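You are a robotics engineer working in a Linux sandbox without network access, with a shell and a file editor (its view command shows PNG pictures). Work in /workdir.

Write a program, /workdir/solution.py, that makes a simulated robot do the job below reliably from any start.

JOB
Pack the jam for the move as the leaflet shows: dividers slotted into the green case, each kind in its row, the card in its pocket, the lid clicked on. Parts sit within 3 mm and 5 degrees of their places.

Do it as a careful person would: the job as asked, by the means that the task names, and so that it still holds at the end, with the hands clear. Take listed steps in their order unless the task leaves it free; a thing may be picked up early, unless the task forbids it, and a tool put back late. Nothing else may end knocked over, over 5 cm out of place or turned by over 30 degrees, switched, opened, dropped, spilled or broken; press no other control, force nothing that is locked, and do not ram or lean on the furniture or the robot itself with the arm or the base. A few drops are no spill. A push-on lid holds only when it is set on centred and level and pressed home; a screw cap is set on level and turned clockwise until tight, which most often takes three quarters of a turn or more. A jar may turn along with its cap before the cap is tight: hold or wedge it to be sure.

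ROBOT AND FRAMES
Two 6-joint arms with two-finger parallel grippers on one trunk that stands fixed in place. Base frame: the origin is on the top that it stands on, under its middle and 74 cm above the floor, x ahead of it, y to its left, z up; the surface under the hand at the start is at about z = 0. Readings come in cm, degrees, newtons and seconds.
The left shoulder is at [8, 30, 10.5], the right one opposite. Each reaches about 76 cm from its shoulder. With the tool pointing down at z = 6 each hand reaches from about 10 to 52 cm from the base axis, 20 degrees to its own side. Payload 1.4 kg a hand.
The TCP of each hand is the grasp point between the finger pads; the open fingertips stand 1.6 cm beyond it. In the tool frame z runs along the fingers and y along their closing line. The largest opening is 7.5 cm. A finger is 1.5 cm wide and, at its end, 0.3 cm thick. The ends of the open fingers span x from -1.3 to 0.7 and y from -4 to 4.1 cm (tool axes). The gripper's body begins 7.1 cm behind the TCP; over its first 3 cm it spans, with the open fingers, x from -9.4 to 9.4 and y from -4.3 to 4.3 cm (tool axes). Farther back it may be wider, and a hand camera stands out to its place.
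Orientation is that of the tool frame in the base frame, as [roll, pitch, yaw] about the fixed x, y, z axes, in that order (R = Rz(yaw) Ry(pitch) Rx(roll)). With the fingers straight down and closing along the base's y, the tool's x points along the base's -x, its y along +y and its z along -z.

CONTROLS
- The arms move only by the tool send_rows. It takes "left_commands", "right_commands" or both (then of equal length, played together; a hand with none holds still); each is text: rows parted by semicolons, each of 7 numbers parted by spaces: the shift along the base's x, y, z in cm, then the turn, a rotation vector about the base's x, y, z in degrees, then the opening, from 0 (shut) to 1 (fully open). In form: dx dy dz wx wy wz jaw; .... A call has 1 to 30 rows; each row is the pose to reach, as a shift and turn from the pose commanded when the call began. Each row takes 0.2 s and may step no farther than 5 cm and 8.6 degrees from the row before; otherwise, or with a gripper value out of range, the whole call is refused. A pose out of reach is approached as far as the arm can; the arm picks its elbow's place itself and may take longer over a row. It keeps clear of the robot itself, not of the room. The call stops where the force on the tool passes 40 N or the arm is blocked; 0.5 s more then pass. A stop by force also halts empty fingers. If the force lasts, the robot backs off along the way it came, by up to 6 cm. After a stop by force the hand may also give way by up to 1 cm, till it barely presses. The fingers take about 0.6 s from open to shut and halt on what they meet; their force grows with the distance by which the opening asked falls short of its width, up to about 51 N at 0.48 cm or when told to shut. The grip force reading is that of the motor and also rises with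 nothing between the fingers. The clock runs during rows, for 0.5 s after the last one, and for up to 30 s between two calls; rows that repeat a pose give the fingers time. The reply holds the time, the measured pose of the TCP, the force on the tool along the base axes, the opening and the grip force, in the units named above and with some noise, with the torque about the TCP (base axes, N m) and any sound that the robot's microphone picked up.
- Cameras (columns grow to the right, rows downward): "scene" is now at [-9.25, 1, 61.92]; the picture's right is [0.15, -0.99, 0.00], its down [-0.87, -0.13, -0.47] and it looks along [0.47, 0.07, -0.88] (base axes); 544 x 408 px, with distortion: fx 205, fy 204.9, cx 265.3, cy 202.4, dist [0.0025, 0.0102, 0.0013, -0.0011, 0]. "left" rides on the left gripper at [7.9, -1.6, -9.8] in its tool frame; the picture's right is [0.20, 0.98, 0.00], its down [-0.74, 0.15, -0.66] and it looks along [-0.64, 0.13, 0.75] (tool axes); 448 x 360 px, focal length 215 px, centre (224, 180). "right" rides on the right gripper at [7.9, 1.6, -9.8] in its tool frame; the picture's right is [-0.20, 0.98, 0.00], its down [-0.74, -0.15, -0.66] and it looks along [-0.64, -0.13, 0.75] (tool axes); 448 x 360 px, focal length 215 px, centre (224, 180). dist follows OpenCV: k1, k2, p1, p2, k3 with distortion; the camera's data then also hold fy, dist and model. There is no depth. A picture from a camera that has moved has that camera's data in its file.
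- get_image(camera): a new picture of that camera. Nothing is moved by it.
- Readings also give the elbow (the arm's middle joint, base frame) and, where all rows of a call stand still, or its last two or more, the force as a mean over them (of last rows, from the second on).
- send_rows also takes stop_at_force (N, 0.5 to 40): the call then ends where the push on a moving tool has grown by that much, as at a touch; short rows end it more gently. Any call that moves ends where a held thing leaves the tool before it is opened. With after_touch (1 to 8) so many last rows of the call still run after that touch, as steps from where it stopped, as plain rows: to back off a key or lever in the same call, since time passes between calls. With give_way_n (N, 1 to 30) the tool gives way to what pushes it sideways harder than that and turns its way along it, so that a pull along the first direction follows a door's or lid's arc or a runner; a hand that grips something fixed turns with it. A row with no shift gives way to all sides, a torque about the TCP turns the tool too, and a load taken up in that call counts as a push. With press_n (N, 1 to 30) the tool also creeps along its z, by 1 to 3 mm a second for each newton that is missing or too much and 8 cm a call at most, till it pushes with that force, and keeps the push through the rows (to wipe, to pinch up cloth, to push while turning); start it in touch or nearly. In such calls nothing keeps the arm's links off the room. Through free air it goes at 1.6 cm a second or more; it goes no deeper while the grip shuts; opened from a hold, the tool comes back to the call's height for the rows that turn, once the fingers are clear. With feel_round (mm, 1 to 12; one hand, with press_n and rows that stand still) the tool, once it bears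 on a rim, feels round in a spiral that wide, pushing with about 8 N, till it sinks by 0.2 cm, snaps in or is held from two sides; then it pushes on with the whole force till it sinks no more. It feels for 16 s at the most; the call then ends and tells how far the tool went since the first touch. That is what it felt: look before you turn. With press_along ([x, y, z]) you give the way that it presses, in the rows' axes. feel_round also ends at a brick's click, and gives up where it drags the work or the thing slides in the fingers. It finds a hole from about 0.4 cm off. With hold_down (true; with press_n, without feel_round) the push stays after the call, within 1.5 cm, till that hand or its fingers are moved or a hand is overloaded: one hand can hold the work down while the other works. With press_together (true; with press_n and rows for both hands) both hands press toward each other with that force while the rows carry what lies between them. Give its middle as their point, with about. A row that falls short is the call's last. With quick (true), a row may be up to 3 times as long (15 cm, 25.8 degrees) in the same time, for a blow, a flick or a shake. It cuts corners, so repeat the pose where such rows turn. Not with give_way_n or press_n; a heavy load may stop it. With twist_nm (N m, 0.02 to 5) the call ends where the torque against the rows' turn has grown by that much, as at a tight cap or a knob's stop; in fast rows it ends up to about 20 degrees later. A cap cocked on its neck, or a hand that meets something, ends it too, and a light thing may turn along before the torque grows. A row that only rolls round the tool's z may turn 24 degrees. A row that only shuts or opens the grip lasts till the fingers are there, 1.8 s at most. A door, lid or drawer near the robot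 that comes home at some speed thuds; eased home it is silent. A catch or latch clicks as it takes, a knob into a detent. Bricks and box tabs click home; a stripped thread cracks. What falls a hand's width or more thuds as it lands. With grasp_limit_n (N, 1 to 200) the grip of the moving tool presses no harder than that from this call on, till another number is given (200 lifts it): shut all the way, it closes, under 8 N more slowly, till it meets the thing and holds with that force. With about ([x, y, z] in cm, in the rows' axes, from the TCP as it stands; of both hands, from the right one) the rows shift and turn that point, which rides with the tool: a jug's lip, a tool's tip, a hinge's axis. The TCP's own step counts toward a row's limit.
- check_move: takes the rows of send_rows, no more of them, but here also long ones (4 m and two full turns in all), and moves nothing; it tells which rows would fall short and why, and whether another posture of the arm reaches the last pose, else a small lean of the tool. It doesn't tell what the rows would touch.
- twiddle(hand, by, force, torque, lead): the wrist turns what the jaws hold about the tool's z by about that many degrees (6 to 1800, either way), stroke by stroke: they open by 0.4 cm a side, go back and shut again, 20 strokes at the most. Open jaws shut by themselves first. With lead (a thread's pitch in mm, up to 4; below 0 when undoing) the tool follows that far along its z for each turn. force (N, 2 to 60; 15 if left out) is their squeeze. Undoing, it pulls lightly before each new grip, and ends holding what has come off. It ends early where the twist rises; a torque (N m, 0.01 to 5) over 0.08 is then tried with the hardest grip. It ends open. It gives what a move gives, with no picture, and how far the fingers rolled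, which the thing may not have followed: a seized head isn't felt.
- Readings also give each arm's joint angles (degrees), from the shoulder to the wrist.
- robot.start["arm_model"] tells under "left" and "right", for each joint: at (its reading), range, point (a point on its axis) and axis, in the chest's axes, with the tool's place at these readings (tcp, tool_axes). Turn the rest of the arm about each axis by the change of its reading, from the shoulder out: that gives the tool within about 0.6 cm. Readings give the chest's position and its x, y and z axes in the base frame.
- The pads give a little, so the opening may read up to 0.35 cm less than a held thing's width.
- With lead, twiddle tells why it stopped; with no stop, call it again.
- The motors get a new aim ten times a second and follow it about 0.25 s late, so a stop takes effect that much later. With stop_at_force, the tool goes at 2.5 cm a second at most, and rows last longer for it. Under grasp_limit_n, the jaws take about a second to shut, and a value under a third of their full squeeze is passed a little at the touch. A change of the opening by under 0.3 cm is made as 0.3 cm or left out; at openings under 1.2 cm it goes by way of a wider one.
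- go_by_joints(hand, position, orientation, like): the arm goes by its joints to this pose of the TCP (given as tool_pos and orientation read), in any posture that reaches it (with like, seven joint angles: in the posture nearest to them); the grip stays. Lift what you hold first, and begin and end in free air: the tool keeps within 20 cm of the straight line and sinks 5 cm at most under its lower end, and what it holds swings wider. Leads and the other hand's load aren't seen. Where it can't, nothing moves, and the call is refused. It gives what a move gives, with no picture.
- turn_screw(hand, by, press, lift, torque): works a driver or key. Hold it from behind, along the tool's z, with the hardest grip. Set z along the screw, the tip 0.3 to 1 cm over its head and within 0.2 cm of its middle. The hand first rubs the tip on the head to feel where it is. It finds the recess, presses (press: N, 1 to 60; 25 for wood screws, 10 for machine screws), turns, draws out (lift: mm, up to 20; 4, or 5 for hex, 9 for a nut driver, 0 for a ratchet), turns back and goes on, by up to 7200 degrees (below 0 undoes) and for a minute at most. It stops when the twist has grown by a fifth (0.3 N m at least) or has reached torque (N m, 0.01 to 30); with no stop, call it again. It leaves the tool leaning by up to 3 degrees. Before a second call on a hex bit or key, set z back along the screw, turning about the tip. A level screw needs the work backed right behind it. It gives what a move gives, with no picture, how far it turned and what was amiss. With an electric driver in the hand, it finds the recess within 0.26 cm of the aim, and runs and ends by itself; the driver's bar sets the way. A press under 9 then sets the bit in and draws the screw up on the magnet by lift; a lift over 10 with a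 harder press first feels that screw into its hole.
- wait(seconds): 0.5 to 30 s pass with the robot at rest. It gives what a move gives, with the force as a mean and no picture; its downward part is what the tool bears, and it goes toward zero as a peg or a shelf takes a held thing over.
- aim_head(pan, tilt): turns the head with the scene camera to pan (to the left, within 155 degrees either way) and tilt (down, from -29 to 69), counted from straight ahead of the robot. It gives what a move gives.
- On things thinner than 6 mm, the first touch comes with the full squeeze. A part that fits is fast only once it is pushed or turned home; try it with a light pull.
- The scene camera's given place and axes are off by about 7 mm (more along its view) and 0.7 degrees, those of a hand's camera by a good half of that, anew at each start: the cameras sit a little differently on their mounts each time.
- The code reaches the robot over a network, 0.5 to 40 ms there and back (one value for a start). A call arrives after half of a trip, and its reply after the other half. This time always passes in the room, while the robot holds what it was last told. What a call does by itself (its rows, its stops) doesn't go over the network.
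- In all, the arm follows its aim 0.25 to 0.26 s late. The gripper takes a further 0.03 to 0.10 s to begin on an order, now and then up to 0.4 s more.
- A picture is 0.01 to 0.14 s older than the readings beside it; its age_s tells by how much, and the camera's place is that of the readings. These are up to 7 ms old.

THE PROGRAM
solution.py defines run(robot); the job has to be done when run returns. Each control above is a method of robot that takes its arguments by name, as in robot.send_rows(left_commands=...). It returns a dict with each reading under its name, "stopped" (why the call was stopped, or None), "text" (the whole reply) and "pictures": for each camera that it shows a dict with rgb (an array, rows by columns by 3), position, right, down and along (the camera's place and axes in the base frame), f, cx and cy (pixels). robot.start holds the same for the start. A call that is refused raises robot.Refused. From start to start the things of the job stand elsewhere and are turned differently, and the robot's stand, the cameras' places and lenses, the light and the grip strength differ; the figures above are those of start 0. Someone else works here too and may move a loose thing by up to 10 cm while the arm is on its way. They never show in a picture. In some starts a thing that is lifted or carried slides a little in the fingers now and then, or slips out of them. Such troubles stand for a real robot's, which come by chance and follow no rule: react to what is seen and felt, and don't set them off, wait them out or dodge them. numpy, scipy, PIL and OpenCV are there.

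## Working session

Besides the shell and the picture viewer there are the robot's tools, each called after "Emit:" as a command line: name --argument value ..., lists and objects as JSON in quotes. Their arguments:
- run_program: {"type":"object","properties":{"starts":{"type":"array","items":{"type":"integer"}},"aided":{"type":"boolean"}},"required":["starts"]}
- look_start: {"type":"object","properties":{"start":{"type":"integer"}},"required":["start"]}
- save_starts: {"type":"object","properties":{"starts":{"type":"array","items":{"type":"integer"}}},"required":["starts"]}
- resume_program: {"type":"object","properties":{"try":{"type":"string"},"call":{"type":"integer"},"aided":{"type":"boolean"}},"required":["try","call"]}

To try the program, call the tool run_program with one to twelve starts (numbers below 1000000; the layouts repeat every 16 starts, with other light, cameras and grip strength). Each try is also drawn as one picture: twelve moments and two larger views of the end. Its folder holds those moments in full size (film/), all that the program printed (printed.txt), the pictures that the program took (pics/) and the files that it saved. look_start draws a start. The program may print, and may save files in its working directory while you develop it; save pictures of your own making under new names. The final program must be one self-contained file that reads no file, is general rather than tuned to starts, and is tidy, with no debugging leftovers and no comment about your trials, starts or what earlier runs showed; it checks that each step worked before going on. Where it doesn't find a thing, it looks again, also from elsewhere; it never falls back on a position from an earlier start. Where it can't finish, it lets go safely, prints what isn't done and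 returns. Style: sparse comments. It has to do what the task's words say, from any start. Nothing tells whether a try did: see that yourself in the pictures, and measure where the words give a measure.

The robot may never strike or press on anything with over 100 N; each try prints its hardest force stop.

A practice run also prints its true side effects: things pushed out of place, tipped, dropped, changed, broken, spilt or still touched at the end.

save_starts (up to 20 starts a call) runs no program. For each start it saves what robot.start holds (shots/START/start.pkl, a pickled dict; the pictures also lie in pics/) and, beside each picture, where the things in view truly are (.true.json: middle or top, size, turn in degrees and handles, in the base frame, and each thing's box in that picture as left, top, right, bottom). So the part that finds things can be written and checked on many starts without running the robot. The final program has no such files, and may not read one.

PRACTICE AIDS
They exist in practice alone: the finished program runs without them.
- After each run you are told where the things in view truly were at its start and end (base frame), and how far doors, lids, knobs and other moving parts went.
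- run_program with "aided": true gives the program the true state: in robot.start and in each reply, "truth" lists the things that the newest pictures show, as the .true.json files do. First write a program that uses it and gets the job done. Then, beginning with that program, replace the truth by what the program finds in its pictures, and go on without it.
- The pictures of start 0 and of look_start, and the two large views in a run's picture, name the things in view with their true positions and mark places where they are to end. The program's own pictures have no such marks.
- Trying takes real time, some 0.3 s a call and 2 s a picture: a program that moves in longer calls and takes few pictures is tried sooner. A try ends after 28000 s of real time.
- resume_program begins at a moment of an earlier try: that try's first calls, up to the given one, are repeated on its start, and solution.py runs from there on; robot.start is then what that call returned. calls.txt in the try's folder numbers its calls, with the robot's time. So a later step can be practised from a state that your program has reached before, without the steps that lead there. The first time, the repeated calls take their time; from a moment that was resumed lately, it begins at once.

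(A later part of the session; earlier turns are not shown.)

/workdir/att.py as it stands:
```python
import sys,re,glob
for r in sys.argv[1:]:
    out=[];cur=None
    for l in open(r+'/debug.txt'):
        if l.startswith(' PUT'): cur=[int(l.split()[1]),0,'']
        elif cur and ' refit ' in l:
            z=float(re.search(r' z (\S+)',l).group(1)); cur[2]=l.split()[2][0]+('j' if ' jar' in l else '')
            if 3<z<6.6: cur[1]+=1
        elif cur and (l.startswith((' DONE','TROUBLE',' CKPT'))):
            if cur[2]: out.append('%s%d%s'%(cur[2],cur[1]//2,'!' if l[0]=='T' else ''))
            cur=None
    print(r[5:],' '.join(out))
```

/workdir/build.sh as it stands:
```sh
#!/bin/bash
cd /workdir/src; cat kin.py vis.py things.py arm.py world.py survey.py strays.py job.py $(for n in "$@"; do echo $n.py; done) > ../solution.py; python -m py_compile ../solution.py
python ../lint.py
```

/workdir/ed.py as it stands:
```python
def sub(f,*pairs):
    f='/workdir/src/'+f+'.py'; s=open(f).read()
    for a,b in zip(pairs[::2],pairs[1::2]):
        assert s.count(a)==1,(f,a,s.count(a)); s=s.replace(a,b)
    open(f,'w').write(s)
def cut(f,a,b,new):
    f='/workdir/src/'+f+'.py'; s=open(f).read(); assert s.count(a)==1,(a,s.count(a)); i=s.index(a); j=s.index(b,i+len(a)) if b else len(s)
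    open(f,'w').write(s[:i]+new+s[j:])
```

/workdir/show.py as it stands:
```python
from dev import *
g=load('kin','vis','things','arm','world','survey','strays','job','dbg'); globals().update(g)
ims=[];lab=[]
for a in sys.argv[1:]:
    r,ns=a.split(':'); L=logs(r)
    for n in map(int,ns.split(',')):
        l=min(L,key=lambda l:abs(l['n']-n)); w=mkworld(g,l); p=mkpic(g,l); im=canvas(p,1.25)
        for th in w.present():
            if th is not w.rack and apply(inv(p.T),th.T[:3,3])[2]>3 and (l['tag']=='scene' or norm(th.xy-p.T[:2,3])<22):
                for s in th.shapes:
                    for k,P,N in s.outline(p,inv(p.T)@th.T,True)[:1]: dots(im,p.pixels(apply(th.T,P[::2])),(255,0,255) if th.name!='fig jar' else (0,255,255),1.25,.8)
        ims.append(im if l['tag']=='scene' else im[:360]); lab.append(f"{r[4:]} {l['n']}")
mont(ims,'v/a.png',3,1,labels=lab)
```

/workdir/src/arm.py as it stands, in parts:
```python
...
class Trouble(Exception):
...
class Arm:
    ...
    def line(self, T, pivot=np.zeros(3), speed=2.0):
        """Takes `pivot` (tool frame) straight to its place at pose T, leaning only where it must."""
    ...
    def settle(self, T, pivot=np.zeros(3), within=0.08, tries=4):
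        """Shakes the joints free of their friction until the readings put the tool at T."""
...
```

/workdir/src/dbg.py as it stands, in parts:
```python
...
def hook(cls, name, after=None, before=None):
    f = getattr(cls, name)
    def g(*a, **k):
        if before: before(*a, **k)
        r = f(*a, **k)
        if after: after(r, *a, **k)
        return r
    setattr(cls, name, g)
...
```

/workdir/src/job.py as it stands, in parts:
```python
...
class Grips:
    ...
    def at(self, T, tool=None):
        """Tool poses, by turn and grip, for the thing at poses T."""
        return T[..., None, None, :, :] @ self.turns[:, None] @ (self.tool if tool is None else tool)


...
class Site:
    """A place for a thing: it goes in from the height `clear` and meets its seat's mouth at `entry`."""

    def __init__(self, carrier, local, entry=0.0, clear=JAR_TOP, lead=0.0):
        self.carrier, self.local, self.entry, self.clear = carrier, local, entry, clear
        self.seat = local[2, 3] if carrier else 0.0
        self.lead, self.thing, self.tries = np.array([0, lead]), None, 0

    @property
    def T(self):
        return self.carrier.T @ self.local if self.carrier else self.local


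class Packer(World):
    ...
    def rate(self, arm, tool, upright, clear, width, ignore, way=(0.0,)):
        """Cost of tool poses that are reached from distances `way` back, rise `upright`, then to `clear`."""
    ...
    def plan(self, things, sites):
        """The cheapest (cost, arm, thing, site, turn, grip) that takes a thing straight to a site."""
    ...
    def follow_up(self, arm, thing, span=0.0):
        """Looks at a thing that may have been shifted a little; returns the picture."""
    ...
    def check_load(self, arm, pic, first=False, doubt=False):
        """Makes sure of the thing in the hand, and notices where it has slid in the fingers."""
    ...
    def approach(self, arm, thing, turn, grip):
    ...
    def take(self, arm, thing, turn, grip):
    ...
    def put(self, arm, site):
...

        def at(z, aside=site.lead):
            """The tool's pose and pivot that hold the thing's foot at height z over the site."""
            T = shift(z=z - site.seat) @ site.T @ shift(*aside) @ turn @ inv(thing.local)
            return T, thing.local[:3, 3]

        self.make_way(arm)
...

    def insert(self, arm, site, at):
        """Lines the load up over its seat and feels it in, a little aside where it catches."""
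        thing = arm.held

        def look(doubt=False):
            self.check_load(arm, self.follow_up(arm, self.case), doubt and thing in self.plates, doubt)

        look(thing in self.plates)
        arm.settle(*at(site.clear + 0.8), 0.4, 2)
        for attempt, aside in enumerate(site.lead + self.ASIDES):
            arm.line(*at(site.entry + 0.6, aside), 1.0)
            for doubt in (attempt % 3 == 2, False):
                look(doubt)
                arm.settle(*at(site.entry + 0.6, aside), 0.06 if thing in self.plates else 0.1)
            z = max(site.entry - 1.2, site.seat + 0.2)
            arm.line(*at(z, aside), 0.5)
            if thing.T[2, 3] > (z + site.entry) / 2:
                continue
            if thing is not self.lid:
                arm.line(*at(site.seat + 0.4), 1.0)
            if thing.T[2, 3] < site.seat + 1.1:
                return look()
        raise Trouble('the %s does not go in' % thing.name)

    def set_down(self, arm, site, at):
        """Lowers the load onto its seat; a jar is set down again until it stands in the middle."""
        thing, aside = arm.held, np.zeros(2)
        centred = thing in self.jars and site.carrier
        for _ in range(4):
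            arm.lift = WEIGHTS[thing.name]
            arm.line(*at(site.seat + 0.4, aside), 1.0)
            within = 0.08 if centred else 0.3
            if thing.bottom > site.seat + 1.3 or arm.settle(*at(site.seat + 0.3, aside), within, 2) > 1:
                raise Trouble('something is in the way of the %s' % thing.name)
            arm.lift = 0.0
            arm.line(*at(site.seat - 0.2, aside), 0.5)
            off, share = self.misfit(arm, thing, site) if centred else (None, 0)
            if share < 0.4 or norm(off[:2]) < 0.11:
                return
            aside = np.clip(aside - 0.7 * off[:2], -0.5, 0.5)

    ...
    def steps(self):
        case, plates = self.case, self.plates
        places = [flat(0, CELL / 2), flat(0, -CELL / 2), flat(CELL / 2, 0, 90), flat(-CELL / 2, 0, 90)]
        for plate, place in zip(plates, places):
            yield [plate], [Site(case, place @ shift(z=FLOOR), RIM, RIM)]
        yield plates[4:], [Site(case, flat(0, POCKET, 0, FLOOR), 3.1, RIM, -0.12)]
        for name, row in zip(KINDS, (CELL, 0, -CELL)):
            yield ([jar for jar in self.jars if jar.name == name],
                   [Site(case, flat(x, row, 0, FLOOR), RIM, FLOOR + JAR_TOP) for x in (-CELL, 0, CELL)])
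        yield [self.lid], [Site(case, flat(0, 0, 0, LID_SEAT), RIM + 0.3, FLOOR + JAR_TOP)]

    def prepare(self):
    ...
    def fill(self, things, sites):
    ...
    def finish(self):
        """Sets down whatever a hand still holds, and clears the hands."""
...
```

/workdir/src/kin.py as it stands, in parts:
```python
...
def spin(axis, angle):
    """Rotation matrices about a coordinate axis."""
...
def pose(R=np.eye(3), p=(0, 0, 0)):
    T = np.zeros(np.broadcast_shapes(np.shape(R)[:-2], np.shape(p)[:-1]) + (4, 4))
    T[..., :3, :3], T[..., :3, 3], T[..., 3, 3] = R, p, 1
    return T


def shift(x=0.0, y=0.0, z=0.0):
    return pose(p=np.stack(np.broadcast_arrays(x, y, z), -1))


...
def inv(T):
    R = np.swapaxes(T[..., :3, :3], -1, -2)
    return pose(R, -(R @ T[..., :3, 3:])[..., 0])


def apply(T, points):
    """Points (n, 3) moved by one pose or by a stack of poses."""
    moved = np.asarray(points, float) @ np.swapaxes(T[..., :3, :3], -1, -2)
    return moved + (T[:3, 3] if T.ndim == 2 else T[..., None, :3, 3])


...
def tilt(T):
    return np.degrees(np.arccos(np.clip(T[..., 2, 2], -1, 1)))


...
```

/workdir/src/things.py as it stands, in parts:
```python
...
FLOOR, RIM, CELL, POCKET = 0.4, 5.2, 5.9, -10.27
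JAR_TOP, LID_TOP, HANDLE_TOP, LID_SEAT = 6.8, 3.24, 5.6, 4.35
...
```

View /workdir/v/a.png

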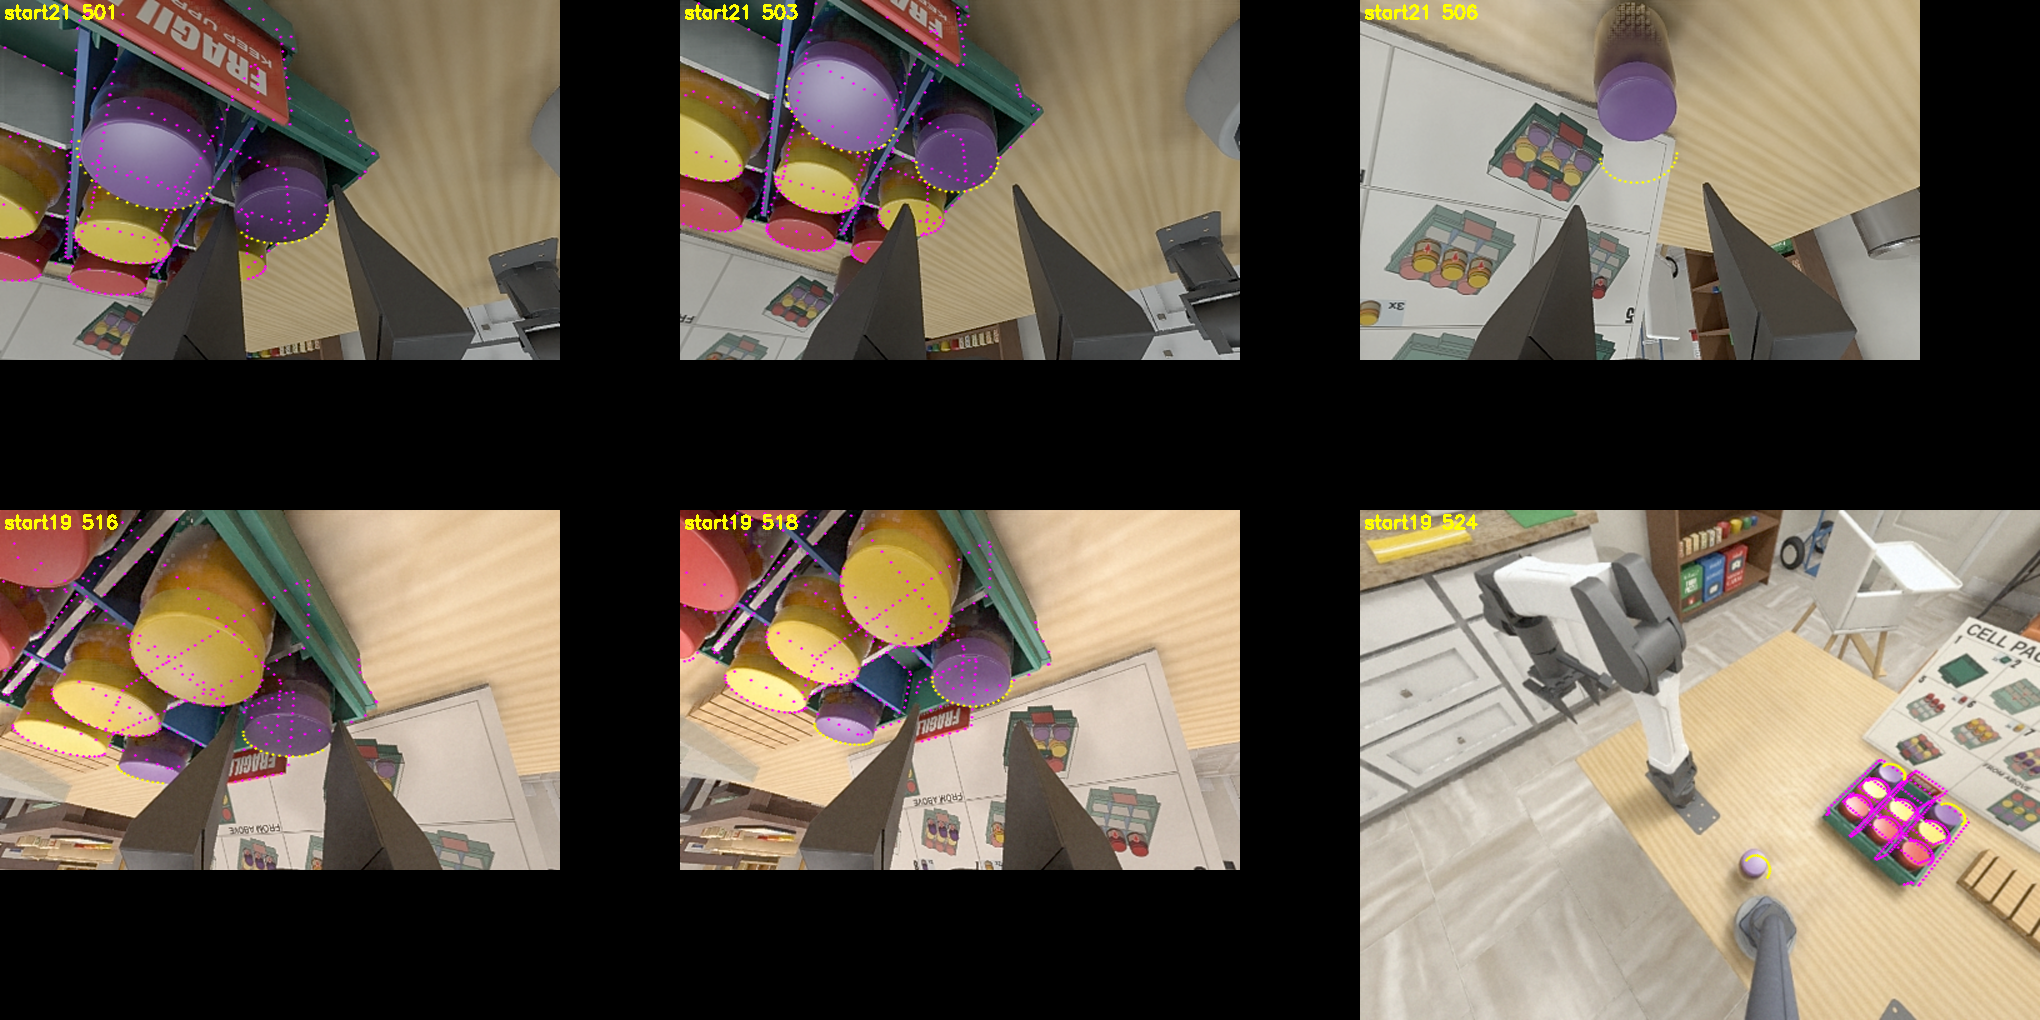

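```bash
cd /workdir; python - <<'E'
from ed import *
sub('job',
'''    """A place for a thing: it goes in from the height `clear` and meets its seat's mouth at `entry`."""

    def __init__(self, carrier, local, entry=0.0, clear=JAR_TOP, lead=0.0):
        self.carrier, self.local, self.entry, self.clear = carrier, local, entry, clear
''',
'''    """A place for a thing: it comes from the height `clear` and meets the mouth at `entry`, `lead` aside."""

    def __init__(self, carrier, local, entry=0.0, clear=JAR_TOP, lead=0.0, cant=0):
        self.carrier, self.local, self.entry, self.clear, self.cant = carrier, local, entry, clear, cant
''',
'''        def at(z, aside=site.lead):
            """The tool's pose and pivot that hold the thing's foot at height z over the site."""
            T = shift(z=z - site.seat) @ site.T @ shift(*aside) @ turn @ inv(thing.local)
            return T, thing.local[:3, 3]
''',
'''        def at(z, aside=site.lead, cant=0):
            """The tool's pose and pivot that hold the thing's foot, or its lower corner, at height z over the site."""
            corner = shift(np.sign(cant) * thing.bulk[0][0])
            T = shift(z=z - site.seat) @ site.T @ shift(*aside) @ corner @ pose(spin(1, cant)) @ inv(corner)
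            return T @ turn @ inv(thing.local), thing.local[:3, 3]
''',
"3.1, RIM, -0.12)]", "3.1, RIM, -0.15, 13)]")
cut('job', "    def insert(self, arm, site, at):", "    def set_down(", '''    def insert(self, arm, site, at):
        """Lines the load up over its seat and feels it in, a little aside where it catches.

        Into a tight mouth it goes corner first; then it is drawn against that end and set straight.
        """
        thing, z, cants = arm.held, max(site.entry - 1.2, site.seat + 0.2), np.array([0, 1, -1]) * site.cant
        tools = np.array([at(z, cant=cant)[0] for cant in cants])
        cant = cants[(self.rate(arm, tools, 2, 4, arm.width, [thing, self.case]) + [20, 0, 0]).argmin()]
        ahead = np.array([np.sign(cant), 0])

        def look(doubt=False):
            self.check_load(arm, self.follow_up(arm, self.case), doubt and thing in self.plates, doubt)

        look(thing in self.plates)
        arm.settle(*at(site.clear + 0.8), 0.4, 2)
        for attempt, aside in enumerate(site.lead + self.ASIDES):
            mouth = aside - 0.5 * ahead
            arm.line(*at(site.entry + 0.6, mouth, cant), 1.0)
            for doubt in (attempt > 0, False):
                look(doubt)
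                arm.settle(*at(site.entry + 0.6, mouth, cant), 0.06 if thing in self.plates else 0.1)
            arm.line(*at(z, mouth, cant), 0.5)
            if thing.bottom > (z + site.entry) / 2:
                continue
            if cant:
                arm.line(*at(z, aside + 0.1 * ahead, cant), 0.5)
                arm.line(*at(z, 0.25 * ahead), 0.5)
            if thing is not self.lid:
                arm.line(*at(site.seat + 0.4, aside * (not cant)), 1.0)
            if thing.T[2, 3] < site.seat + 1.1:
                return look()
        raise Trouble('the %s does not go in' % thing.name)

''')
E
cat > src/ex12.py <<'E'
# card insertion experiment
def body(w):
    w.prepare()
    for i in range(10):
        things, sites = list(w.steps())[4]
        if i:
            _, arm, thing, site, turn, grip = w.plan(things, sites)
            w.approach(arm, thing, turn, grip); w.take(arm, thing, turn, grip); sites[0].tries = 5; w.put(arm, sites[0])
        else: w.fill(things, sites)
    w.finish()
hook(Arm, 'line', lambda r, a, *x: a.held and a.held.bottom < 4.5 and print('   line', apply(inv(a.world.case.T), a.held.T[:3, 3]), 'bottom %.2f tilt %.1f' % (a.held.bottom, tilt(a.held.T)), a.force))
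E
./build.sh dbg ex6 ex12
```

```text
ATTR? w sum 288
```

```bash
cd /workdir; python - <<'E'
from ed import *
sub('job', "arm.line(*at(site.seat + 0.4, aside * (not cant)), 1.0)", "arm.line(*at(site.seat + 0.4), 1.0)",
 "def at(z, aside=site.lead, cant=0):", "def at(z, aside=(0, 0), cant=0):")
E
./build.sh dbg ex6 ex12
```

```text
ATTR? w sum 288
```

Emit:
run_program --starts '[16,19,25,20]' --aided true

```text
start 16: the program ran to its end; ended at 791 s after 537 calls; force stops 8, the hardest at 46 N; side effects: jam card is still touched; picture: runs/029_start16/film.png
truly, at the start (base frame, cm): jam case middle [27.1, 15.1, 2.6], turned -90.0 degrees; white divider middle [36.7, -4.5, 3.0], turned 155.0 degrees; blue divider middle [34.2, -9.9, 3.0], turned 155.0 degrees; white divider middle [35.4, -7.2, 3.0], turned 155.0 degrees; blue divider middle [32.9, -12.7, 3.0], turned 155.0 degrees; fragile card middle [31.6, -15.4, 4.2], turned 155.0 degrees; cherry jam jar middle [24.1, 32.4, 3.4], turned -98.0 degrees; cherry jam jar middle [43.3, 37.4, 3.4], turned 53.0 degrees; peach jam jar middle [34.2, 34.0, 3.4], turned -115.0 degrees; peach jam jar middle [14.2, 47.1, 3.4], turned -55.0 degrees; peach jam jar middle [34.7, 46.8, 3.4], turned -75.0 degrees; fig jam jar middle [0.3, 18.0, 3.4], turned -115.0 degrees; fig jam jar middle [25.7, 54.9, 3.4], turned 25.0 degrees; fig jam jar middle [10.9, 9.5, 3.4], turned -38.0 degrees; clear lid middle [27.7, -33.6, 2.8], turned -169.0 degrees; slotted block middle [34.2, -9.9, 1.1], turned -115.0 degrees
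truly, at the end (base frame, cm): jam case middle [27.4, 15.1, 2.6], turned -90.0 degrees; white divider middle [36.7, -4.5, 3.0], turned 155.0 degrees; blue divider middle [34.1, -9.9, 3.0], turned 155.0 degrees; white divider middle [35.4, -7.2, 3.0], turned 155.0 degrees; blue divider middle [32.9, -12.7, 3.0], turned 155.0 degrees; fragile card middle [17.7, 20.4, 6.0], turned -91.0 degrees; cherry jam jar middle [28.8, 35.9, 3.4], turned -98.0 degrees; cherry jam jar middle [23.8, 41.5, 3.4], turned 169.0 degrees; peach jam jar middle [14.2, 47.1, 3.4], turned -55.0 degrees; fig jam jar middle [0.3, 18.0, 3.4], turned -115.0 degrees; fig jam jar middle [25.7, 54.9, 3.4], turned 25.0 degrees; fig jam jar middle [10.9, 9.5, 3.4], turned -38.0 degrees; clear lid middle [27.7, -33.6, 2.8], turned -169.0 degrees; slotted block middle [34.1, -9.9, 1.1], turned -115.0 degrees; jam leaflet middle [57.3, 9.3, 13.3], turned -89.0 degrees
Trace rm, thing, turn, grip); w.take(arm, thing, turn, grip); sites[0].tries = 5; w.put(arm, sites[0]) File "solution.py", line 2254, in g r = f(*a, **k) File "solution.py", line 1960, in put self.insert(arm, site, at) File "solution.py", line 2008, in insert raise Trouble('the %s does not go in' % thing.name) <run_path>.Trouble: the card does not go in 
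 0 drops 0 troubles
END t=791/1000

start 19: the program ran to its end; ended at 313 s after 222 calls; force stops 0; side effects: jam card is still touched; picture: runs/029_start19/film.png
truly, at the start (base frame, cm): jam case middle [35.4, -3.4, 2.6], turned 89.0 degrees; white divider middle [39.4, -20.6, 3.0], turned 176.0 degrees; blue divider middle [39.1, -26.6, 3.0], turned 176.0 degrees; white divider middle [39.2, -23.6, 3.0], turned 176.0 degrees; blue divider middle [38.9, -29.6, 3.0], turned 176.0 degrees; fragile card middle [38.7, -32.6, 4.2], turned 176.0 degrees; cherry jam jar middle [25.6, 34.2, 3.4], turned 83.0 degrees; cherry jam jar middle [33.6, 11.9, 3.4], turned 15.0 degrees; cherry jam jar middle [38.1, 36.8, 3.4], turned -149.0 degrees; peach jam jar middle [28.5, 24.7, 3.4], turned 140.0 degrees; peach jam jar middle [54.7, 18.9, 3.4], turned -16.0 degrees; peach jam jar middle [51.0, 36.2, 3.4], turned -102.0 degrees; fig jam jar middle [43.4, 12.2, 3.4], turned 139.0 degrees; fig jam jar middle [17.4, -18.1, 3.4], turned 58.0 degrees; fig jam jar middle [5.8, 8.4, 3.4], turned 96.0 degrees; clear lid middle [34.4, -52.2, 2.8], turned 47.0 degrees
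truly, at the end (base frame, cm): jam case middle [35.4, -3.5, 2.6], turned 89.0 degrees; white divider middle [39.4, -20.6, 3.0], turned 176.0 degrees; blue divider middle [39.1, -26.6, 3.0], turned 176.0 degrees; white divider middle [39.2, -23.6, 3.0], turned 176.0 degrees; blue divider middle [38.9, -29.6, 3.0], turned 176.0 degrees; fragile card middle [45.0, -3.9, 11.6], turned -91.0 degrees; cherry jam jar middle [25.6, 34.2, 3.4], turned 83.0 degrees; cherry jam jar middle [33.6, 11.9, 3.4], turned 15.0 degrees; cherry jam jar middle [38.1, 36.8, 3.4], turned -149.0 degrees; peach jam jar middle [28.5, 24.7, 3.4], turned 140.0 degrees; peach jam jar middle [54.7, 18.9, 3.4], turned -16.0 degrees; peach jam jar middle [51.0, 36.2, 3.4], turned -102.0 degrees; fig jam jar middle [43.4, 12.2, 3.4], turned 139.0 degrees; fig jam jar middle [17.4, -18.1, 3.4], turned 58.0 degrees; fig jam jar middle [5.8, 8.4, 3.4], turned 96.0 degrees; clear lid middle [34.4, -52.2, 2.8], turned 47.0 degrees
Trace  line 2355, in body w.approach(arm, thing, turn, grip); w.take(arm, thing, turn, grip); sites[0].tries = 5; w.put(arm, sites[0]) File "solution.py", line 2254, in g r = f(*a, **k) File "solution.py", line 1948, in put raise Trouble('the %s cannot be set down as it is held' % thing.name) <run_path>.Trouble: the card cannot be set down as it is held 
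 0 drops 0 troubles
END t=313/346

start 25: the program ran to its end; ended at 495 s after 366 calls; force stops 0; side effects: none; picture: runs/029_start25/film.png
truly, at the start (base frame, cm): jam case middle [36.2, 22.2, 2.6], turned -179.0 degrees; white divider middle [32.3, 6.7, 3.0], turned 179.0 degrees; blue divider middle [32.2, 0.7, 3.0], turned 179.0 degrees; white divider middle [32.3, 3.7, 3.0], turned 179.0 degrees; blue divider middle [32.2, -2.3, 3.0], turned 179.0 degrees; fragile card middle [32.1, -5.3, 4.2], turned 179.0 degrees; cherry jam jar middle [6.7, 51.1, 3.4], turned -83.0 degrees; cherry jam jar middle [21.9, 49.2, 3.4], turned -166.0 degrees; cherry jam jar middle [29.2, 38.7, 3.4], turned 117.0 degrees; peach jam jar middle [19.8, 61.2, 3.4], turned 120.0 degrees; peach jam jar middle [21.6, 24.6, 3.4], turned -96.0 degrees; peach jam jar middle [52.2, 51.1, 3.4], turned 56.0 degrees; fig jam jar middle [41.7, 39.2, 3.4], turned -94.0 degrees; fig jam jar middle [34.6, 47.5, 3.4], turned 158.0 degrees; fig jam jar middle [33.0, 57.9, 3.4], turned -118.0 degrees; clear lid middle [44.7, -22.8, 2.8], turned -47.0 degrees
truly, at the end (base frame, cm): jam case middle [36.1, 22.1, 2.6], turned -179.0 degrees; white divider middle [32.3, 6.7, 3.0], turned 179.0 degrees; blue divider middle [32.2, 0.7, 3.0], turned 179.0 degrees; white divider middle [32.3, 3.7, 3.0], turned 179.0 degrees; blue divider middle [32.2, -2.3, 3.0], turned 179.0 degrees; fragile card middle [35.7, 32.0, 3.8], turned -179.0 degrees; cherry jam jar middle [6.7, 51.1, 3.4], turned -83.0 degrees; cherry jam jar middle [21.9, 49.2, 3.4], turned -166.0 degrees; cherry jam jar middle [29.2, 38.7, 3.4], turned 117.0 degrees; peach jam jar middle [21.6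, 24.6, 3.4], turned -96.0 degrees; peach jam jar middle [52.2, 51.1, 3.4], turned 56.0 degrees; fig jam jar middle [41.7, 39.2, 3.4], turned -94.0 degrees; fig jam jar middle [34.6, 47.5, 3.4], turned 158.0 degrees; fig jam jar middle [33.0, 57.9, 3.4], turned -118.0 degrees; clear lid middle [54.5, -21.2, 2.8], turned -47.0 degrees
 0 drops 0 troubles
END t=494/598

start 20: the program ran to its end; ended at 460 s after 350 calls; force stops 0; side effects: none; picture: runs/029_start20/film.png
truly, at the start (base frame, cm): jam case middle [36.6, -21.4, 2.6], turned -82.0 degrees; white divider middle [27.6, -35.6, 3.0], turned -178.0 degrees; blue divider middle [27.8, -41.6, 3.0], turned -178.0 degrees; white divider middle [27.7, -38.6, 3.0], turned -178.0 degrees; blue divider middle [27.9, -44.6, 3.0], turned -178.0 degrees; fragile card middle [28.0, -47.6, 4.2], turned -178.0 degrees; cherry jam jar middle [16.0, 2.6, 3.4], turned 96.0 degrees; cherry jam jar middle [24.9, -2.3, 3.4], turned -9.0 degrees; cherry jam jar middle [46.3, -5.6, 3.4], turned -121.0 degrees; peach jam jar middle [9.3, 11.7, 3.4], turned 85.0 degrees; peach jam jar middle [18.5, -17.7, 3.4], turned 131.0 degrees; peach jam jar middle [35.2, -4.4, 3.4], turned 62.0 degrees; fig jam jar middle [41.2, 10.9, 3.4], turned -87.0 degrees; fig jam jar middle [54.5, 15.2, 3.4], turned -18.0 degrees; fig jam jar middle [28.1, 5.3, 3.4], turned 110.0 degrees; clear lid middle [31.8, -65.1, 2.8], turned -72.0 degrees
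truly, at the end (base frame, cm): jam case middle [36.7, -21.4, 2.6], turned -82.0 degrees; white divider middle [27.6, -35.6, 3.0], turned -178.0 degrees; blue divider middle [27.8, -41.6, 3.0], turned -178.0 degrees; white divider middle [27.7, -38.6, 3.0], turned -178.0 degrees; blue divider middle [27.9, -44.6, 3.0], turned -178.0 degrees; fragile card middle [27.2, -22.7, 3.8], turned -82.0 degrees; cherry jam jar middle [16.0, 2.6, 3.4], turned 96.0 degrees; cherry jam jar middle [24.9, -2.3, 3.4], turned -9.0 degrees; cherry jam jar middle [46.3, -5.6, 3.4], turned -121.0 degrees; peach jam jar middle [9.3, 11.7, 3.4], turned 85.0 degrees; peach jam jar middle [18.5, -17.7, 3.4], turned 131.0 degrees; peach jam jar middle [35.2, -4.4, 3.4], turned 62.0 degrees; fig jam jar middle [41.2, 10.9, 3.4], turned -87.0 degrees; fig jam jar middle [54.5, 15.2, 3.4], turned -18.0 degrees; fig jam jar middle [28.1, 5.3, 3.4], turned 110.0 degrees; clear lid middle [31.8, -65.1, 2.8], turned -72.0 degrees
 0 drops 0 troubles
END t=460/565
```

```bash
cd /workdir; python att.py runs/029_*; f(){ grep -E "refit card|GRASP|PUT|line|STOP|SLID" runs/$1/debug.txt | sed -E 's/ +/ /g; s/\[ /[/g; s/refit card \[[^]]*\]//'| cut -c1-130; }; f 029_start16 | head -90; echo; f 029_start19 | tail -42
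```

```text
029_start16 c1 c1 c1 c3 c1 c1 c1 c1 c1
029_start19 c1 c2 c1 c2
029_start20 c1 c1 c1 c1 c1 c1 c1 c1 c1 c1
029_start25 c1 c1 c1 c1 c1 c1 c1 c1 c1 c1
 GRASP 68 0.22
 70  0.76/47 z 8.00 | true [30.4 3.8 11.4] err [-0.03 0.06 -0. ] yaw -0.6 tilt 0.0/0.1
 PUT 70 width 0.22
 73  0.89/55 z 8.10 | true [0.5 -10.6 11.5] err [0.19 -0.1 0.01] yaw 0.6 tilt 5.0/4.9
 line [-0.51 -10.34 4.39] bottom 3.68 tilt 12.9 [0.6 0.4 -0.4]
 76  0.89/55 z 4.33 | true [0.5 -10.3 7.6] err [0.1 0.03 -0.05] yaw 0.8 tilt 13.0/12.7
 81  0.89/55 z 4.37 | true [0.5 -10.4 7.7] err [0.14 0.01 0.01] yaw -0.0 tilt 13.0/12.9
 line [-0.52 -10.47 2.87] bottom 2.14 tilt 13.1 [0.6 -0.1 0.7]
 line [-0.08 -10.3 2.75] bottom 1.99 tilt 13.6 [1. 0.9 0.5]
 line [0.03 -10.36 2.12] bottom 2.08 tilt 0.7 [0. -2.9 -1.8]
 line [-0. -10.28 0.9 ] bottom 0.90 tilt 0.2 [-0.3 1.7 0.7]
 86  0.77/24 z 0.90 | true [0.1 -10.2 4.3] err [0.12 0.05 0. ] yaw 0.0 tilt 0.0/0.3
 line [0. -10.29 0.78] bottom 0.77 tilt 0.2 [0.1 -1.7 -0.1]
 line [-0.04 -10.21 0.35] bottom 0.35 tilt 0.1 [-0.3 -1.9 -1. ]
 91  0.72/42 z 0.40 | true [0.1 -10.2 3.8] err [0.1 0.07 0. ] yaw 0.0 tilt 1.0/0.0
 GRASP 102 0.22
 105  0.84/51 z 8.07 | true [0. -10.5 11.6] err [0.13 -0.16 0.13] yaw -0.1 tilt 0.0/0.7
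 PUT 105 width 0.22
 107  0.85/52 z 8.02 | true [0. -10.4 11.5] err [0.01 -0.06 0.08] yaw -0.4 tilt 1.0/1.1
 line [0.49 -10.41 4.29] bottom 3.56 tilt 13.2 [0. -0.3 -0.6]
 110  0.75/46 z 4.35 | true [-0.3 -10.4 7.8] err [-0.08 -0.05 0.15] yaw -0.8 tilt 13.0/13.3
 112  0.79/48 z 4.42 | true [-0.5 -10.5 7.9] err [-0.1 -0.05 0.17] yaw -0.0 tilt 12.0/12.9
 line [0.4 -10.36 2.45] bottom 1.72 tilt 13.0 [1.2 -0.9 -0.2]
 line [0.18 -10.3 2.51] bottom 1.77 tilt 13.5 [1. -1.2 -0.1]
 line [-0.06 -10.34 1.83] bottom 1.78 tilt 0.8 [-0.8 -0.1 0.1]
 line [0. -10.35 0.67] bottom 0.67 tilt 0.1 [-1.1 0.8 -0.2]
 120  0.91/30 z 0.66 | true [0. -10.3 4.2] err [-0.01 0.08 0.14] yaw -0.7 tilt 0.0/0.2
 line [-0. -10.31 0.79] bottom 0.79 tilt 0.2 [1.5 -0.5 0. ]
 line [0.01 -10.35 0.3 ] bottom 0.28 tilt 0.2 [-1. 0. -1.4]
 125  0.83/49 z 0.40 | true [-0.1 -10.2 3.8] err [-0.1 0.07 0. ] yaw 0.0 tilt 1.0/0.0
 GRASP 133 0.22
 136  0.84/51 z 7.97 | true [0. -10.3 11.6] err [-0.05 -0.04 0.23] yaw -0.1 tilt 1.0/1.0
 PUT 136 width 0.22
 138  0.84/51 z 7.97 | true [0.1 -10.4 11.6] err [0. -0.1 0.23] yaw -0.2 tilt 1.0/0.3
 line [0.45 -10.41 4.44] bottom 3.71 tilt 13.1 [-0.4 -0.6 -0.2]
 141  0.80/49 z 4.48 | true [-0.4 -10.5 8. ] err [-0.12 -0.1 0.21] yaw 0.0 tilt 13.0/13.2
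 146  0.79/48 z 4.44 | true [-0.4 -10.5 8. ] err [-0.13 -0.08 0.25] yaw -0.0 tilt 13.0/13.1
 line [0.51 -10.31 2.53] bottom 1.82 tilt 12.9 [-0.7 0.9 -0.6]
 line [0.17 -10.33 2.53] bottom 1.77 tilt 13.7 [0. -0.5 1.2]
 line [-0.05 -10.25 1.95] bottom 1.91 tilt 0.8 [0.6 -0.2 0.2]
 line [0.01 -10.26 0.78] bottom 0.78 tilt 0.1 [-1. 0.7 -0.3]
 153  0.85/28 z 0.77 | true [-0.1 -10.3 4.4] err [-0.07 -0.01 0.23] yaw 0.2 tilt 0.0/0.1
 line [-0.03 -10.3 0.76] bottom 0.75 tilt 0.1 [-0.3 0.4 0.5]
 line [0.04 -10.28 0.2 ] bottom 0.18 tilt 0.4 [-0.3 0.6 1.9]
 158  0.90/53 z 0.40 | true [0. -10.2 3.8] err [0. 0.07 0. ] yaw 0.0 tilt 0.0/0.0
 GRASP 166 0.22
 169  0.84/52 z 8.18 | true [-0.2 -10.4 11.8] err [-0.02 0.03 0.22] yaw -0.7 tilt 0.0/0.5
 PUT 169 width 0.22
 171  0.82/50 z 8.03 | true [-0.2 -10.3 11.7] err [-0.05 -0.03 0.27] yaw 0.0 tilt 2.0/1.9
SLID 171 card [-1.8 0.01 -0.53 -0.03 -5.02 0.01]
 line [0.48 -10.31 4.4 ] bottom 3.67 tilt 13.2 [0.4 -1.2 0.7]
 174  0.87/40 z 4.44 | true [-1.9 -10.3 7.4] err [-1.59 0.02 -0.35] yaw 0.0 tilt 8.0/13.3
 176  0.87/40 z 4.49 | true [-1.9 -10.3 7.4] err [-1.55 0.11 -0.41] yaw -0.0 tilt 8.0/13.1
 line [0.49 -10.39 3.53] bottom 2.80 tilt 13.3 [-0.1 -1.1 9. ]
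 line [0.45 -10.38 4.43] bottom 3.70 tilt 13.2 [0. 0.3 -1.3]
 179  0.89/41 z 4.43 | true [-1.9 -10.3 7.4] err [-1.58 0.07 -0.34] yaw -0.5 tilt 8.0/13.1
 181  0.80/37 z 4.47 | true [-1.9 -10.4 7.4] err [-1.55 0.02 -0.38] yaw -0.1 tilt 8.0/13.1
 line [0.45 -10.39 3.49] bottom 2.76 tilt 13.0 [0.4 -1.4 8.4]
 line [0.39 -10.75 4.38] bottom 3.66 tilt 12.9 [0.2 0.5 -0.2]
 184  0.78/36 z 4.39 | true [-2. -10.7 7.3] err [-1.62 0.05 -0.4 ] yaw -0.1 tilt 8.0/12.9
SLID 184 card [1.82 0.02 0.62 -0.03 12.75 -0.02]
 line [0.45 -10.5 4.39] bottom 3.67 tilt 12.9 [0.2 -1.2 0.3]
 190  0.72/42 z 4.43 | true [-0.9 -10.4 7.8] err [-0.64 0.09 0.06] yaw -0.9 tilt 20.0/13.1
 line [0.44 -10.43 2.61] bottom 1.88 tilt 13.2 [-0.3 0.7 -1.5]
 line [0.21 -10.43 2.77] bottom 2.00 tilt 13.8 [0.2 -2. 0.1]
 line [0.11 -10.29 1.85] bottom 1.81 tilt 0.8 [0.4 0.4 -0.4]
 line [0.23 -10.2 1.04] bottom 1.02 tilt 0.4 [-0.5 0.7 2.9]
 196  0.70/21 z 1.04 | true [-0.3 -10.2 4.7] err [-0.56 0.02 0.26] yaw -0.2 tilt 8.0/0.4
 line [0.31 -10.17 1.06] bottom 1.02 tilt 0.7 [-0.8 -3.8 4.4]
 line [0.38 -10.16 0.93] bottom 0.87 tilt 1.3 [-0.5 -3. 11.3]
 203  0.86/50 z 0.40 | true [0. -10.2 3.8] err [0. 0.07 0. ] yaw 0.0 tilt 0.0/0.0
 GRASP 211 0.22
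 214  0.84/51 z 8.07 | true [0. -10.3 11.5] err [0.01 -0.09 0.03] yaw 0.1 tilt 0.0/0.7
 PUT 214 width 0.22
 216  0.89/54 z 7.94 | true [0. -10.2 11.4] err [-0.03 -0.04 0.06] yaw 0.3 tilt 1.0/0.8
 line [0.51 -10.35 4.42] bottom 3.71 tilt 13.0 [0.8 -1. 0.3]
 219  0.85/52 z 4.44 | true [-0.4 -10.4 7.9] err [-0.17 -0.07 0.15] yaw -0.6 tilt 13.0/13.0
 223  0.92/56 z 4.43 | true [-0.5 -10.5 7.8] err [-0.17 -0.07 0.06] yaw -0.0 tilt 13.0/13.0
 line [0.42 -10.33 2.48] bottom 1.76 tilt 13.1 [-0.3 -0.5 0.9]
 line [0.19 -10.39 2.57] bottom 1.83 tilt 13.4 [0.4 -1.2 0.5]
 line [-0.09 -10.26 1.96] bottom 1.95 tilt 0.3 [-0.4 1.1 -0.6]
 line [0.1 -10.28 0.74] bottom 0.73 tilt 0.2 [0.6 -0.1 0.5]
 228  1.00/33 z 0.73 | true [0.1 -10.3 4.3] err [0.02 0.01 0.17] yaw 0.2 tilt 0.0/0.2
 line [-0.07 -10.34 0.7 ] bottom 0.69 tilt 0.3 [-0.2 -0.2 -0.4]
 line [0.1 -10.33 0.26] bottom 0.26 tilt 0.1 [0.1 -0.9 3.5]
 233  0.85/50 z 0.40 | true [0.1 -10.3 3.8] err [0.1 -0.03 0. ] yaw -1.0 tilt 0.0/0.0
 GRASP 242 0.22
 245  0.79/48 z 8.06 | true [0. -10.1 11.5] err [0.07 -0.02 0.04] yaw -0.3 tilt 0.0/0.7
 PUT 245 width 0.22
 247  0.85/52 z 8.03 | true [0. -10.2 11.6] err [0.04 -0.01 0.17] yaw 0.0 tilt 1.0/1.1

 135  0.73/27 z 0.96 | true [0.07 -10.3 4.6 ] err [0.06 -0.11 0.24] yaw -0.2 tilt 1.0/0.3
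 line [-0. -10.19 0.88] bottom 0.87 tilt 0.3 [0.6 -0.7 0. ]
 line [-0.1 -10.29 0.25] bottom 0.24 tilt 0.2 [-1.6 0. 0.2]
 140  0.59/24 z 0.40 | true [0.07 -10.3 3.8 ] err [0.07 -0.03 0. ] yaw 0.0 tilt 0.0/0.0
 GRASP 151 0.2
 154  0.87/54 z 8.14 | true [0.07 -10.3 11.6 ] err [0.31 0.06 0.06] yaw 0.1 tilt 1.0/0.7
 PUT 154 width 0.2
 156  0.98/61 z 7.84 | true [-0.03 -10.2 11.2 ] err [0.02 0.05 -0.03] yaw 0.1 tilt 2.0/1.5
 line [0.46 -10.49 4.35] bottom 3.64 tilt 12.7 [0.2 0.8 0.3]
 159  0.98/61 z 4.35 | true [-0.23 -10.41 7.7 ] err [0.07 0.04 0.03] yaw 0.8 tilt 13.0/12.7
 163  0.98/61 z 4.45 | true [-0.33 -10.41 7.8 ] err [0. 0.01 0.04] yaw 0.9 tilt 13.0/13.1
 line [0.51 -10.26 2.76] bottom 2.04 tilt 13.0 [0.3 0.7 -0.8]
 line [-0.08 -10.26 2.73] bottom 1.97 tilt 13.7 [1.1 1.6 0.3]
 line [-0.12 -10.3 2.13] bottom 2.10 tilt 0.6 [0.7 -0.4 -0.2]
 line [0.08 -10.18 1.06] bottom 1.05 tilt 0.2 [0.2 -0.1 -0.2]
 168  0.97/32 z 1.08 | true [-0.03 -10.3 4.5 ] err [-0.11 -0.02 0.02] yaw -0.1 tilt 0.0/0.3
 line [0.1 -10.31 0.68] bottom 0.67 tilt 0.2 [1.1 -0.2 0.5]
 line [0.01 -10.31 0.37] bottom 0.36 tilt 0.1 [0.8 0.7 1.8]
 173  0.93/53 z 0.40 | true [-0.03 -10.2 3.8 ] err [-0.03 0.07 0. ] yaw 0.0 tilt 0.0/0.0
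 GRASP 183 0.2
 186  0.94/58 z 7.91 | true [0.17 -10.2 11.4 ] err [-0.03 -0.12 0.09] yaw 0.3 tilt 1.0/0.6
 PUT 186 width 0.2
 188  0.84/52 z 8.02 | true [0.07 -10.2 11.5 ] err [-0.01 0.05 0.08] yaw -0.0 tilt 1.0/0.7
 line [0.47 -10.48 4.37] bottom 3.65 tilt 13.0 [2.1 0.2 0.1]
 191  0.98/61 z 4.36 | true [-0.33 -10.41 7.7 ] err [-0.02 0.04 0.03] yaw -0.1 tilt 13.0/12.9
 192  0.95/59 z 4.35 | true [-0.33 -10.41 7.7 ] err [-0.01 0.03 0.03] yaw -0.1 tilt 13.0/12.9
 line [0.57 -10.49 3.43] bottom 2.69 tilt 13.3 [-0.1 -1.4 2.5]
 line [0.41 -10.36 4.17] bottom 3.44 tilt 13.0 [0.3 0.1 -0.9]
 195  0.97/60 z 4.17 | true [-0.43 -10.41 7.6 ] err [-0.05 -0.01 0.12] yaw -0.1 tilt 13.0/13.0
 200  0.94/59 z 4.41 | true [-0.53 -10.41 7.8 ] err [-0.17 -0.01 0.07] yaw -0.1 tilt 13.0/12.9
 line [0.43 -10.36 2.7 ] bottom 1.98 tilt 13.1 [2.3 1.7 0.7]
 line [-0.04 -10.37 2.66] bottom 1.92 tilt 13.4 [0.8 1.9 0.4]
 line [-0.12 -10.21 2.13] bottom 2.09 tilt 0.6 [-1.5 -0.8 -0.4]
 line [0.05 -10.27 1.09] bottom 1.09 tilt 0.4 [0.3 -0.5 -0.9]
 205  0.94/32 z 1.11 | true [-0.03 -10.3 4.7 ] err [-0.11 -0.01 0.19] yaw -0.2 tilt 1.0/0.5
 line [0.11 -10.23 0.96] bottom 0.96 tilt 0.1 [-1. -0.5 -1.2]
 line [-0.04 -10.33 0.29] bottom 0.28 tilt 0.2 [1.2 1.2 1.1]
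 210  1.00/57 z 0.40 | true [-0.13 -10.4 3.8 ] err [-0.13 -0.13 0. ] yaw 0.0 tilt 3.0/0.0
 GRASP 219 0.2
 222  0.82/50 z 7.97 | true [-0.23 -10.21 11.6 ] err [-0.1 0.08 0.24] yaw -0.1 tilt 2.0/2.5
 PUT 222 width 0.2
Trace line 2355, in body w.approach(arm, thing, turn, grip); w.take(arm, thing, turn, grip); sites[0].tries = 5; w.put(arm, sites[
```

```bash
cd /workdir; grep -h "^SLID" runs/02[5-9]*/brief.txt | sed -E 's/ +/ /g' | head -50; f(){ grep -E "refit card|GRASP|PUT|STOP|SLID" runs/$1/debug.txt | sed -E 's/ +/ /g; s/\[ /[/g; s/refit card \[[^]]*\]//'| cut -c1-130; }; f 029_start16 | tail -48 | head -30; python show.py 029_start16:171,174,184 029_start19:222,156,159
```

```text
SLID 1139 blue divider [ 0.08 -0.05 -0.39 -0.08 0.26 0.01]
SLID 256 blue divider [-0.47 -0. 0.06 0.01 0.39 0. ]
SLID 350 card [ 0.3 -0.02 -0.57 -0.03 1.16 -0.05]
SLID 208 white divider [-0.99 -0.03 -0.11 -0.04 0.05 -0.05]
SLID 359 card [-0.23 0.02 1.02 0.03 -2.27 0.03]
SLID 361 card [ 0.17 -0.04 -1.05 0.06 1.55 -0.03]
SLID 122 white divider [-0.25 -0.02 0.27 -0.14 -0.29 -0.1 ]
SLID 189 white divider [ 0.22 -0.02 -1.47 -0.12 1.37 -0.08]
SLID 217 blue divider [ 2.99 0.01 -0.13 0.02 -0.22 -0.02]
SLID 568 blue divider [ 0.19 -0.04 -1.36 -0.05 0.17 -0.1 ]
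SLID 413 peach jar [ 0.22 0. 0.58 0.03 0.4 -0.01]
SLID 571 fig jar [-0.17 -0.02 -0.27 -0.01 -0.22 0. ]
SLID 280 cherry jar [ 0.13 -0.02 -0.28 -0.01 -0.45 0. ]
SLID 310 cherry jar [-0.58 0. 0. 0.01 0.19 -0. ]
SLID 235 card [-0.25 -0.03 -0.22 0.05 -3.41 -0.02]
SLID 257 card [-0.25 0.01 0.44 -0.02 -3.64 -0. ]
SLID 325 card [-0.18 -0.04 0.49 0.12 -0.62 0.01]
SLID 109 card [ 0.11 0.02 -0.3 -0.01 0.89 0.04]
SLID 209 card [ 0.06 0.01 -0.3 -0.01 0.81 0.04]
SLID 299 card [ 0.2 0.04 -0.29 -0.05 1.8 0.06]
SLID 332 card [ 0.09 -0.01 -0.06 0.05 2.96 -0.02]
SLID 161 card [-0.02 0.01 -0.3 -0.01 -0.46 0.01]
SLID 304 card [-0.21 -0.02 0.35 -0.01 -2.85 -0.02]
SLID 171 card [-1.8 0.01 -0.53 -0.03 -5.02 0.01]
SLID 184 card [ 1.82 0.02 0.62 -0.03 12.75 -0.02]
SLID 345 card [ 0.01 -0.01 -0.4 0.01 -0.7 -0. ]
SLID 380 card [-1.41 -0.02 -0.47 0.01 -0.1 -0.04]
SLID 427 card [-2.19 -0.02 -0.76 0.05 7.06 -0.04]
SLID 441 card [-0.58 0. -0.51 0. 0.57 -0. ]
SLID 455 card [ -0.34 -0. -0.18 -0.02 -13.45 0.02]
SLID 461 card [ 0.07 -0. -0.6 0. -0.1 -0. ]
SLID 469 card [-0.91 0. -0.56 0.01 6.82 -0.01]
SLID 475 card [ 0.95 -0. 0.13 -0.01 -7.36 0.01]
SLID 483 card [-1.27 0. 0.54 0.01 6.61 -0.01]
SLID 497 card [ 1.49 -0. 0.05 0.01 7.63 -0.01]
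SLID 503 card [-1.54 0.01 0.6 -0. -0.24 0. ]
SLID 511 card [ 0.3 0.01 0.1 -0.02 -6.25 0.01]
SLID 525 card [-0.46 0. -0.49 -0.02 -6.67 0.01]
SLID 273 card [ 0.06 0.03 -0.31 -0.06 0.27 0.02]
 PUT 378 width 0.2
 380  0.79/49 z 8.02 | true [-0.1 -10.3 11.6] err [-0.09 -0.06 0.19] yaw -0.6 tilt 2.0/1.8
SLID 380 card [-1.41 -0.02 -0.47 0.01 -0.1 -0.04]
 383  0.85/41 z 4.50 | true [-1.7 -10.4 7.3] err [-1.52 0.02 -0.51] yaw 0.0 tilt 12.0/12.8
 388  0.85/41 z 4.42 | true [-1.9 -10.5 7.2] err [-1.53 -0.03 -0.54] yaw -0.2 tilt 13.0/13.0
 393  0.83/40 z 4.50 | true [-1.9 -10.5 7.3] err [-1.55 0.01 -0.5 ] yaw -0.6 tilt 13.0/13.4
 398  0.77/37 z 4.43 | true [-1.8 -10.4 7.3] err [-1.46 -0.03 -0.44] yaw -1.0 tilt 13.0/13.2
 401  0.85/41 z 4.50 | true [-1.9 -10.7 7.3] err [-1.52 0. -0.52] yaw -0.7 tilt 13.0/13.1
 404  0.83/40 z 4.36 | true [-1.9 -10.5 7.2] err [-1.56 0.04 -0.47] yaw -0.2 tilt 12.0/12.9
 407  0.87/41 z 4.44 | true [-2. -10.4 7.2] err [-1.48 -0.03 -0.56] yaw -0.9 tilt 12.0/12.9
 412  0.83/39 z 4.39 | true [-1.9 -10.3 7.2] err [-1.59 -0.01 -0.5 ] yaw -0.7 tilt 13.0/13.1
 419  0.79/38 z 4.43 | true [-1.9 -10.4 7.2] err [-1.52 0.01 -0.54] yaw 0.0 tilt 12.0/12.9
 424  0.73/35 z 4.40 | true [-1.8 -10.4 7.2] err [-1.57 0.01 -0.52] yaw -1.0 tilt 12.0/12.9
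 427  0.71/34 z 4.37 | true [-2.2 -10.4 7.2] err [-1.61 0.05 -0.48] yaw 0.0 tilt 13.0/13.2
SLID 427 card [-2.19 -0.02 -0.76 0.05 7.06 -0.04]
 433  0.67/14 z 5.60 | true [-3.5 -10.3 6.6] err [-3.67 0. -2.25] yaw -0.5 tilt 24.0/17.0
STOP 439 stopped in row 10 (left hand): the force on the tool passed its limit 
 441  0.59/13 z 5.31 | true [-3.3 -10.2 6.5] err [-3.95 0. -2.09] yaw -0.4 tilt 17.0/15.3
SLID 441 card [-0.58 0. -0.51 0. 0.57 -0. ]
 447  0.67/10 z 6.05 | true [-3.6 -10.2 6.4] err [-4.29 0.03 -2.9 ] yaw 0.1 tilt 20.0/17.4
STOP 453 stopped in row 10 (left hand): the force on the tool passed its limit 
 455  0.73/11 z 5.92 | true [-3.8 -10.2 6.3] err [-4.44 0.02 -2.88] yaw 0.1 tilt 19.0/16.3
SLID 455 card [-0.34 -0. -0.18 -0.02 -13.45 0.02]
 461  0.63/12 z 5.11 | true [-3.3 -10.2 6.3] err [-4.32 0.1 -2.04] yaw -0.6 tilt 8.0/18.7
SLID 461 card [0.07 -0. -0.6 0. -0.1 -0. ]
STOP 467 stopped in row 12 (left hand): the force on the tool passed its limit 
 469  0.88/14 z 5.37 | true [-3.4 -10.2 6.2] err [-4.37 0.1 -2.44] yaw -0.2 tilt 4.0/15.8
SLID 469 card [-0.91 0. -0.56 0.01 6.82 -0.01]
 475  0.00/0 z 6.78 | true [-4.1 -10.2 6.2] err [-5.06 0.12 -3.81] yaw 0.0 tilt 14.0/18.3
SLID 475 card [0.95 -0. 0.13 -0.01 -7.36 0.01]
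```

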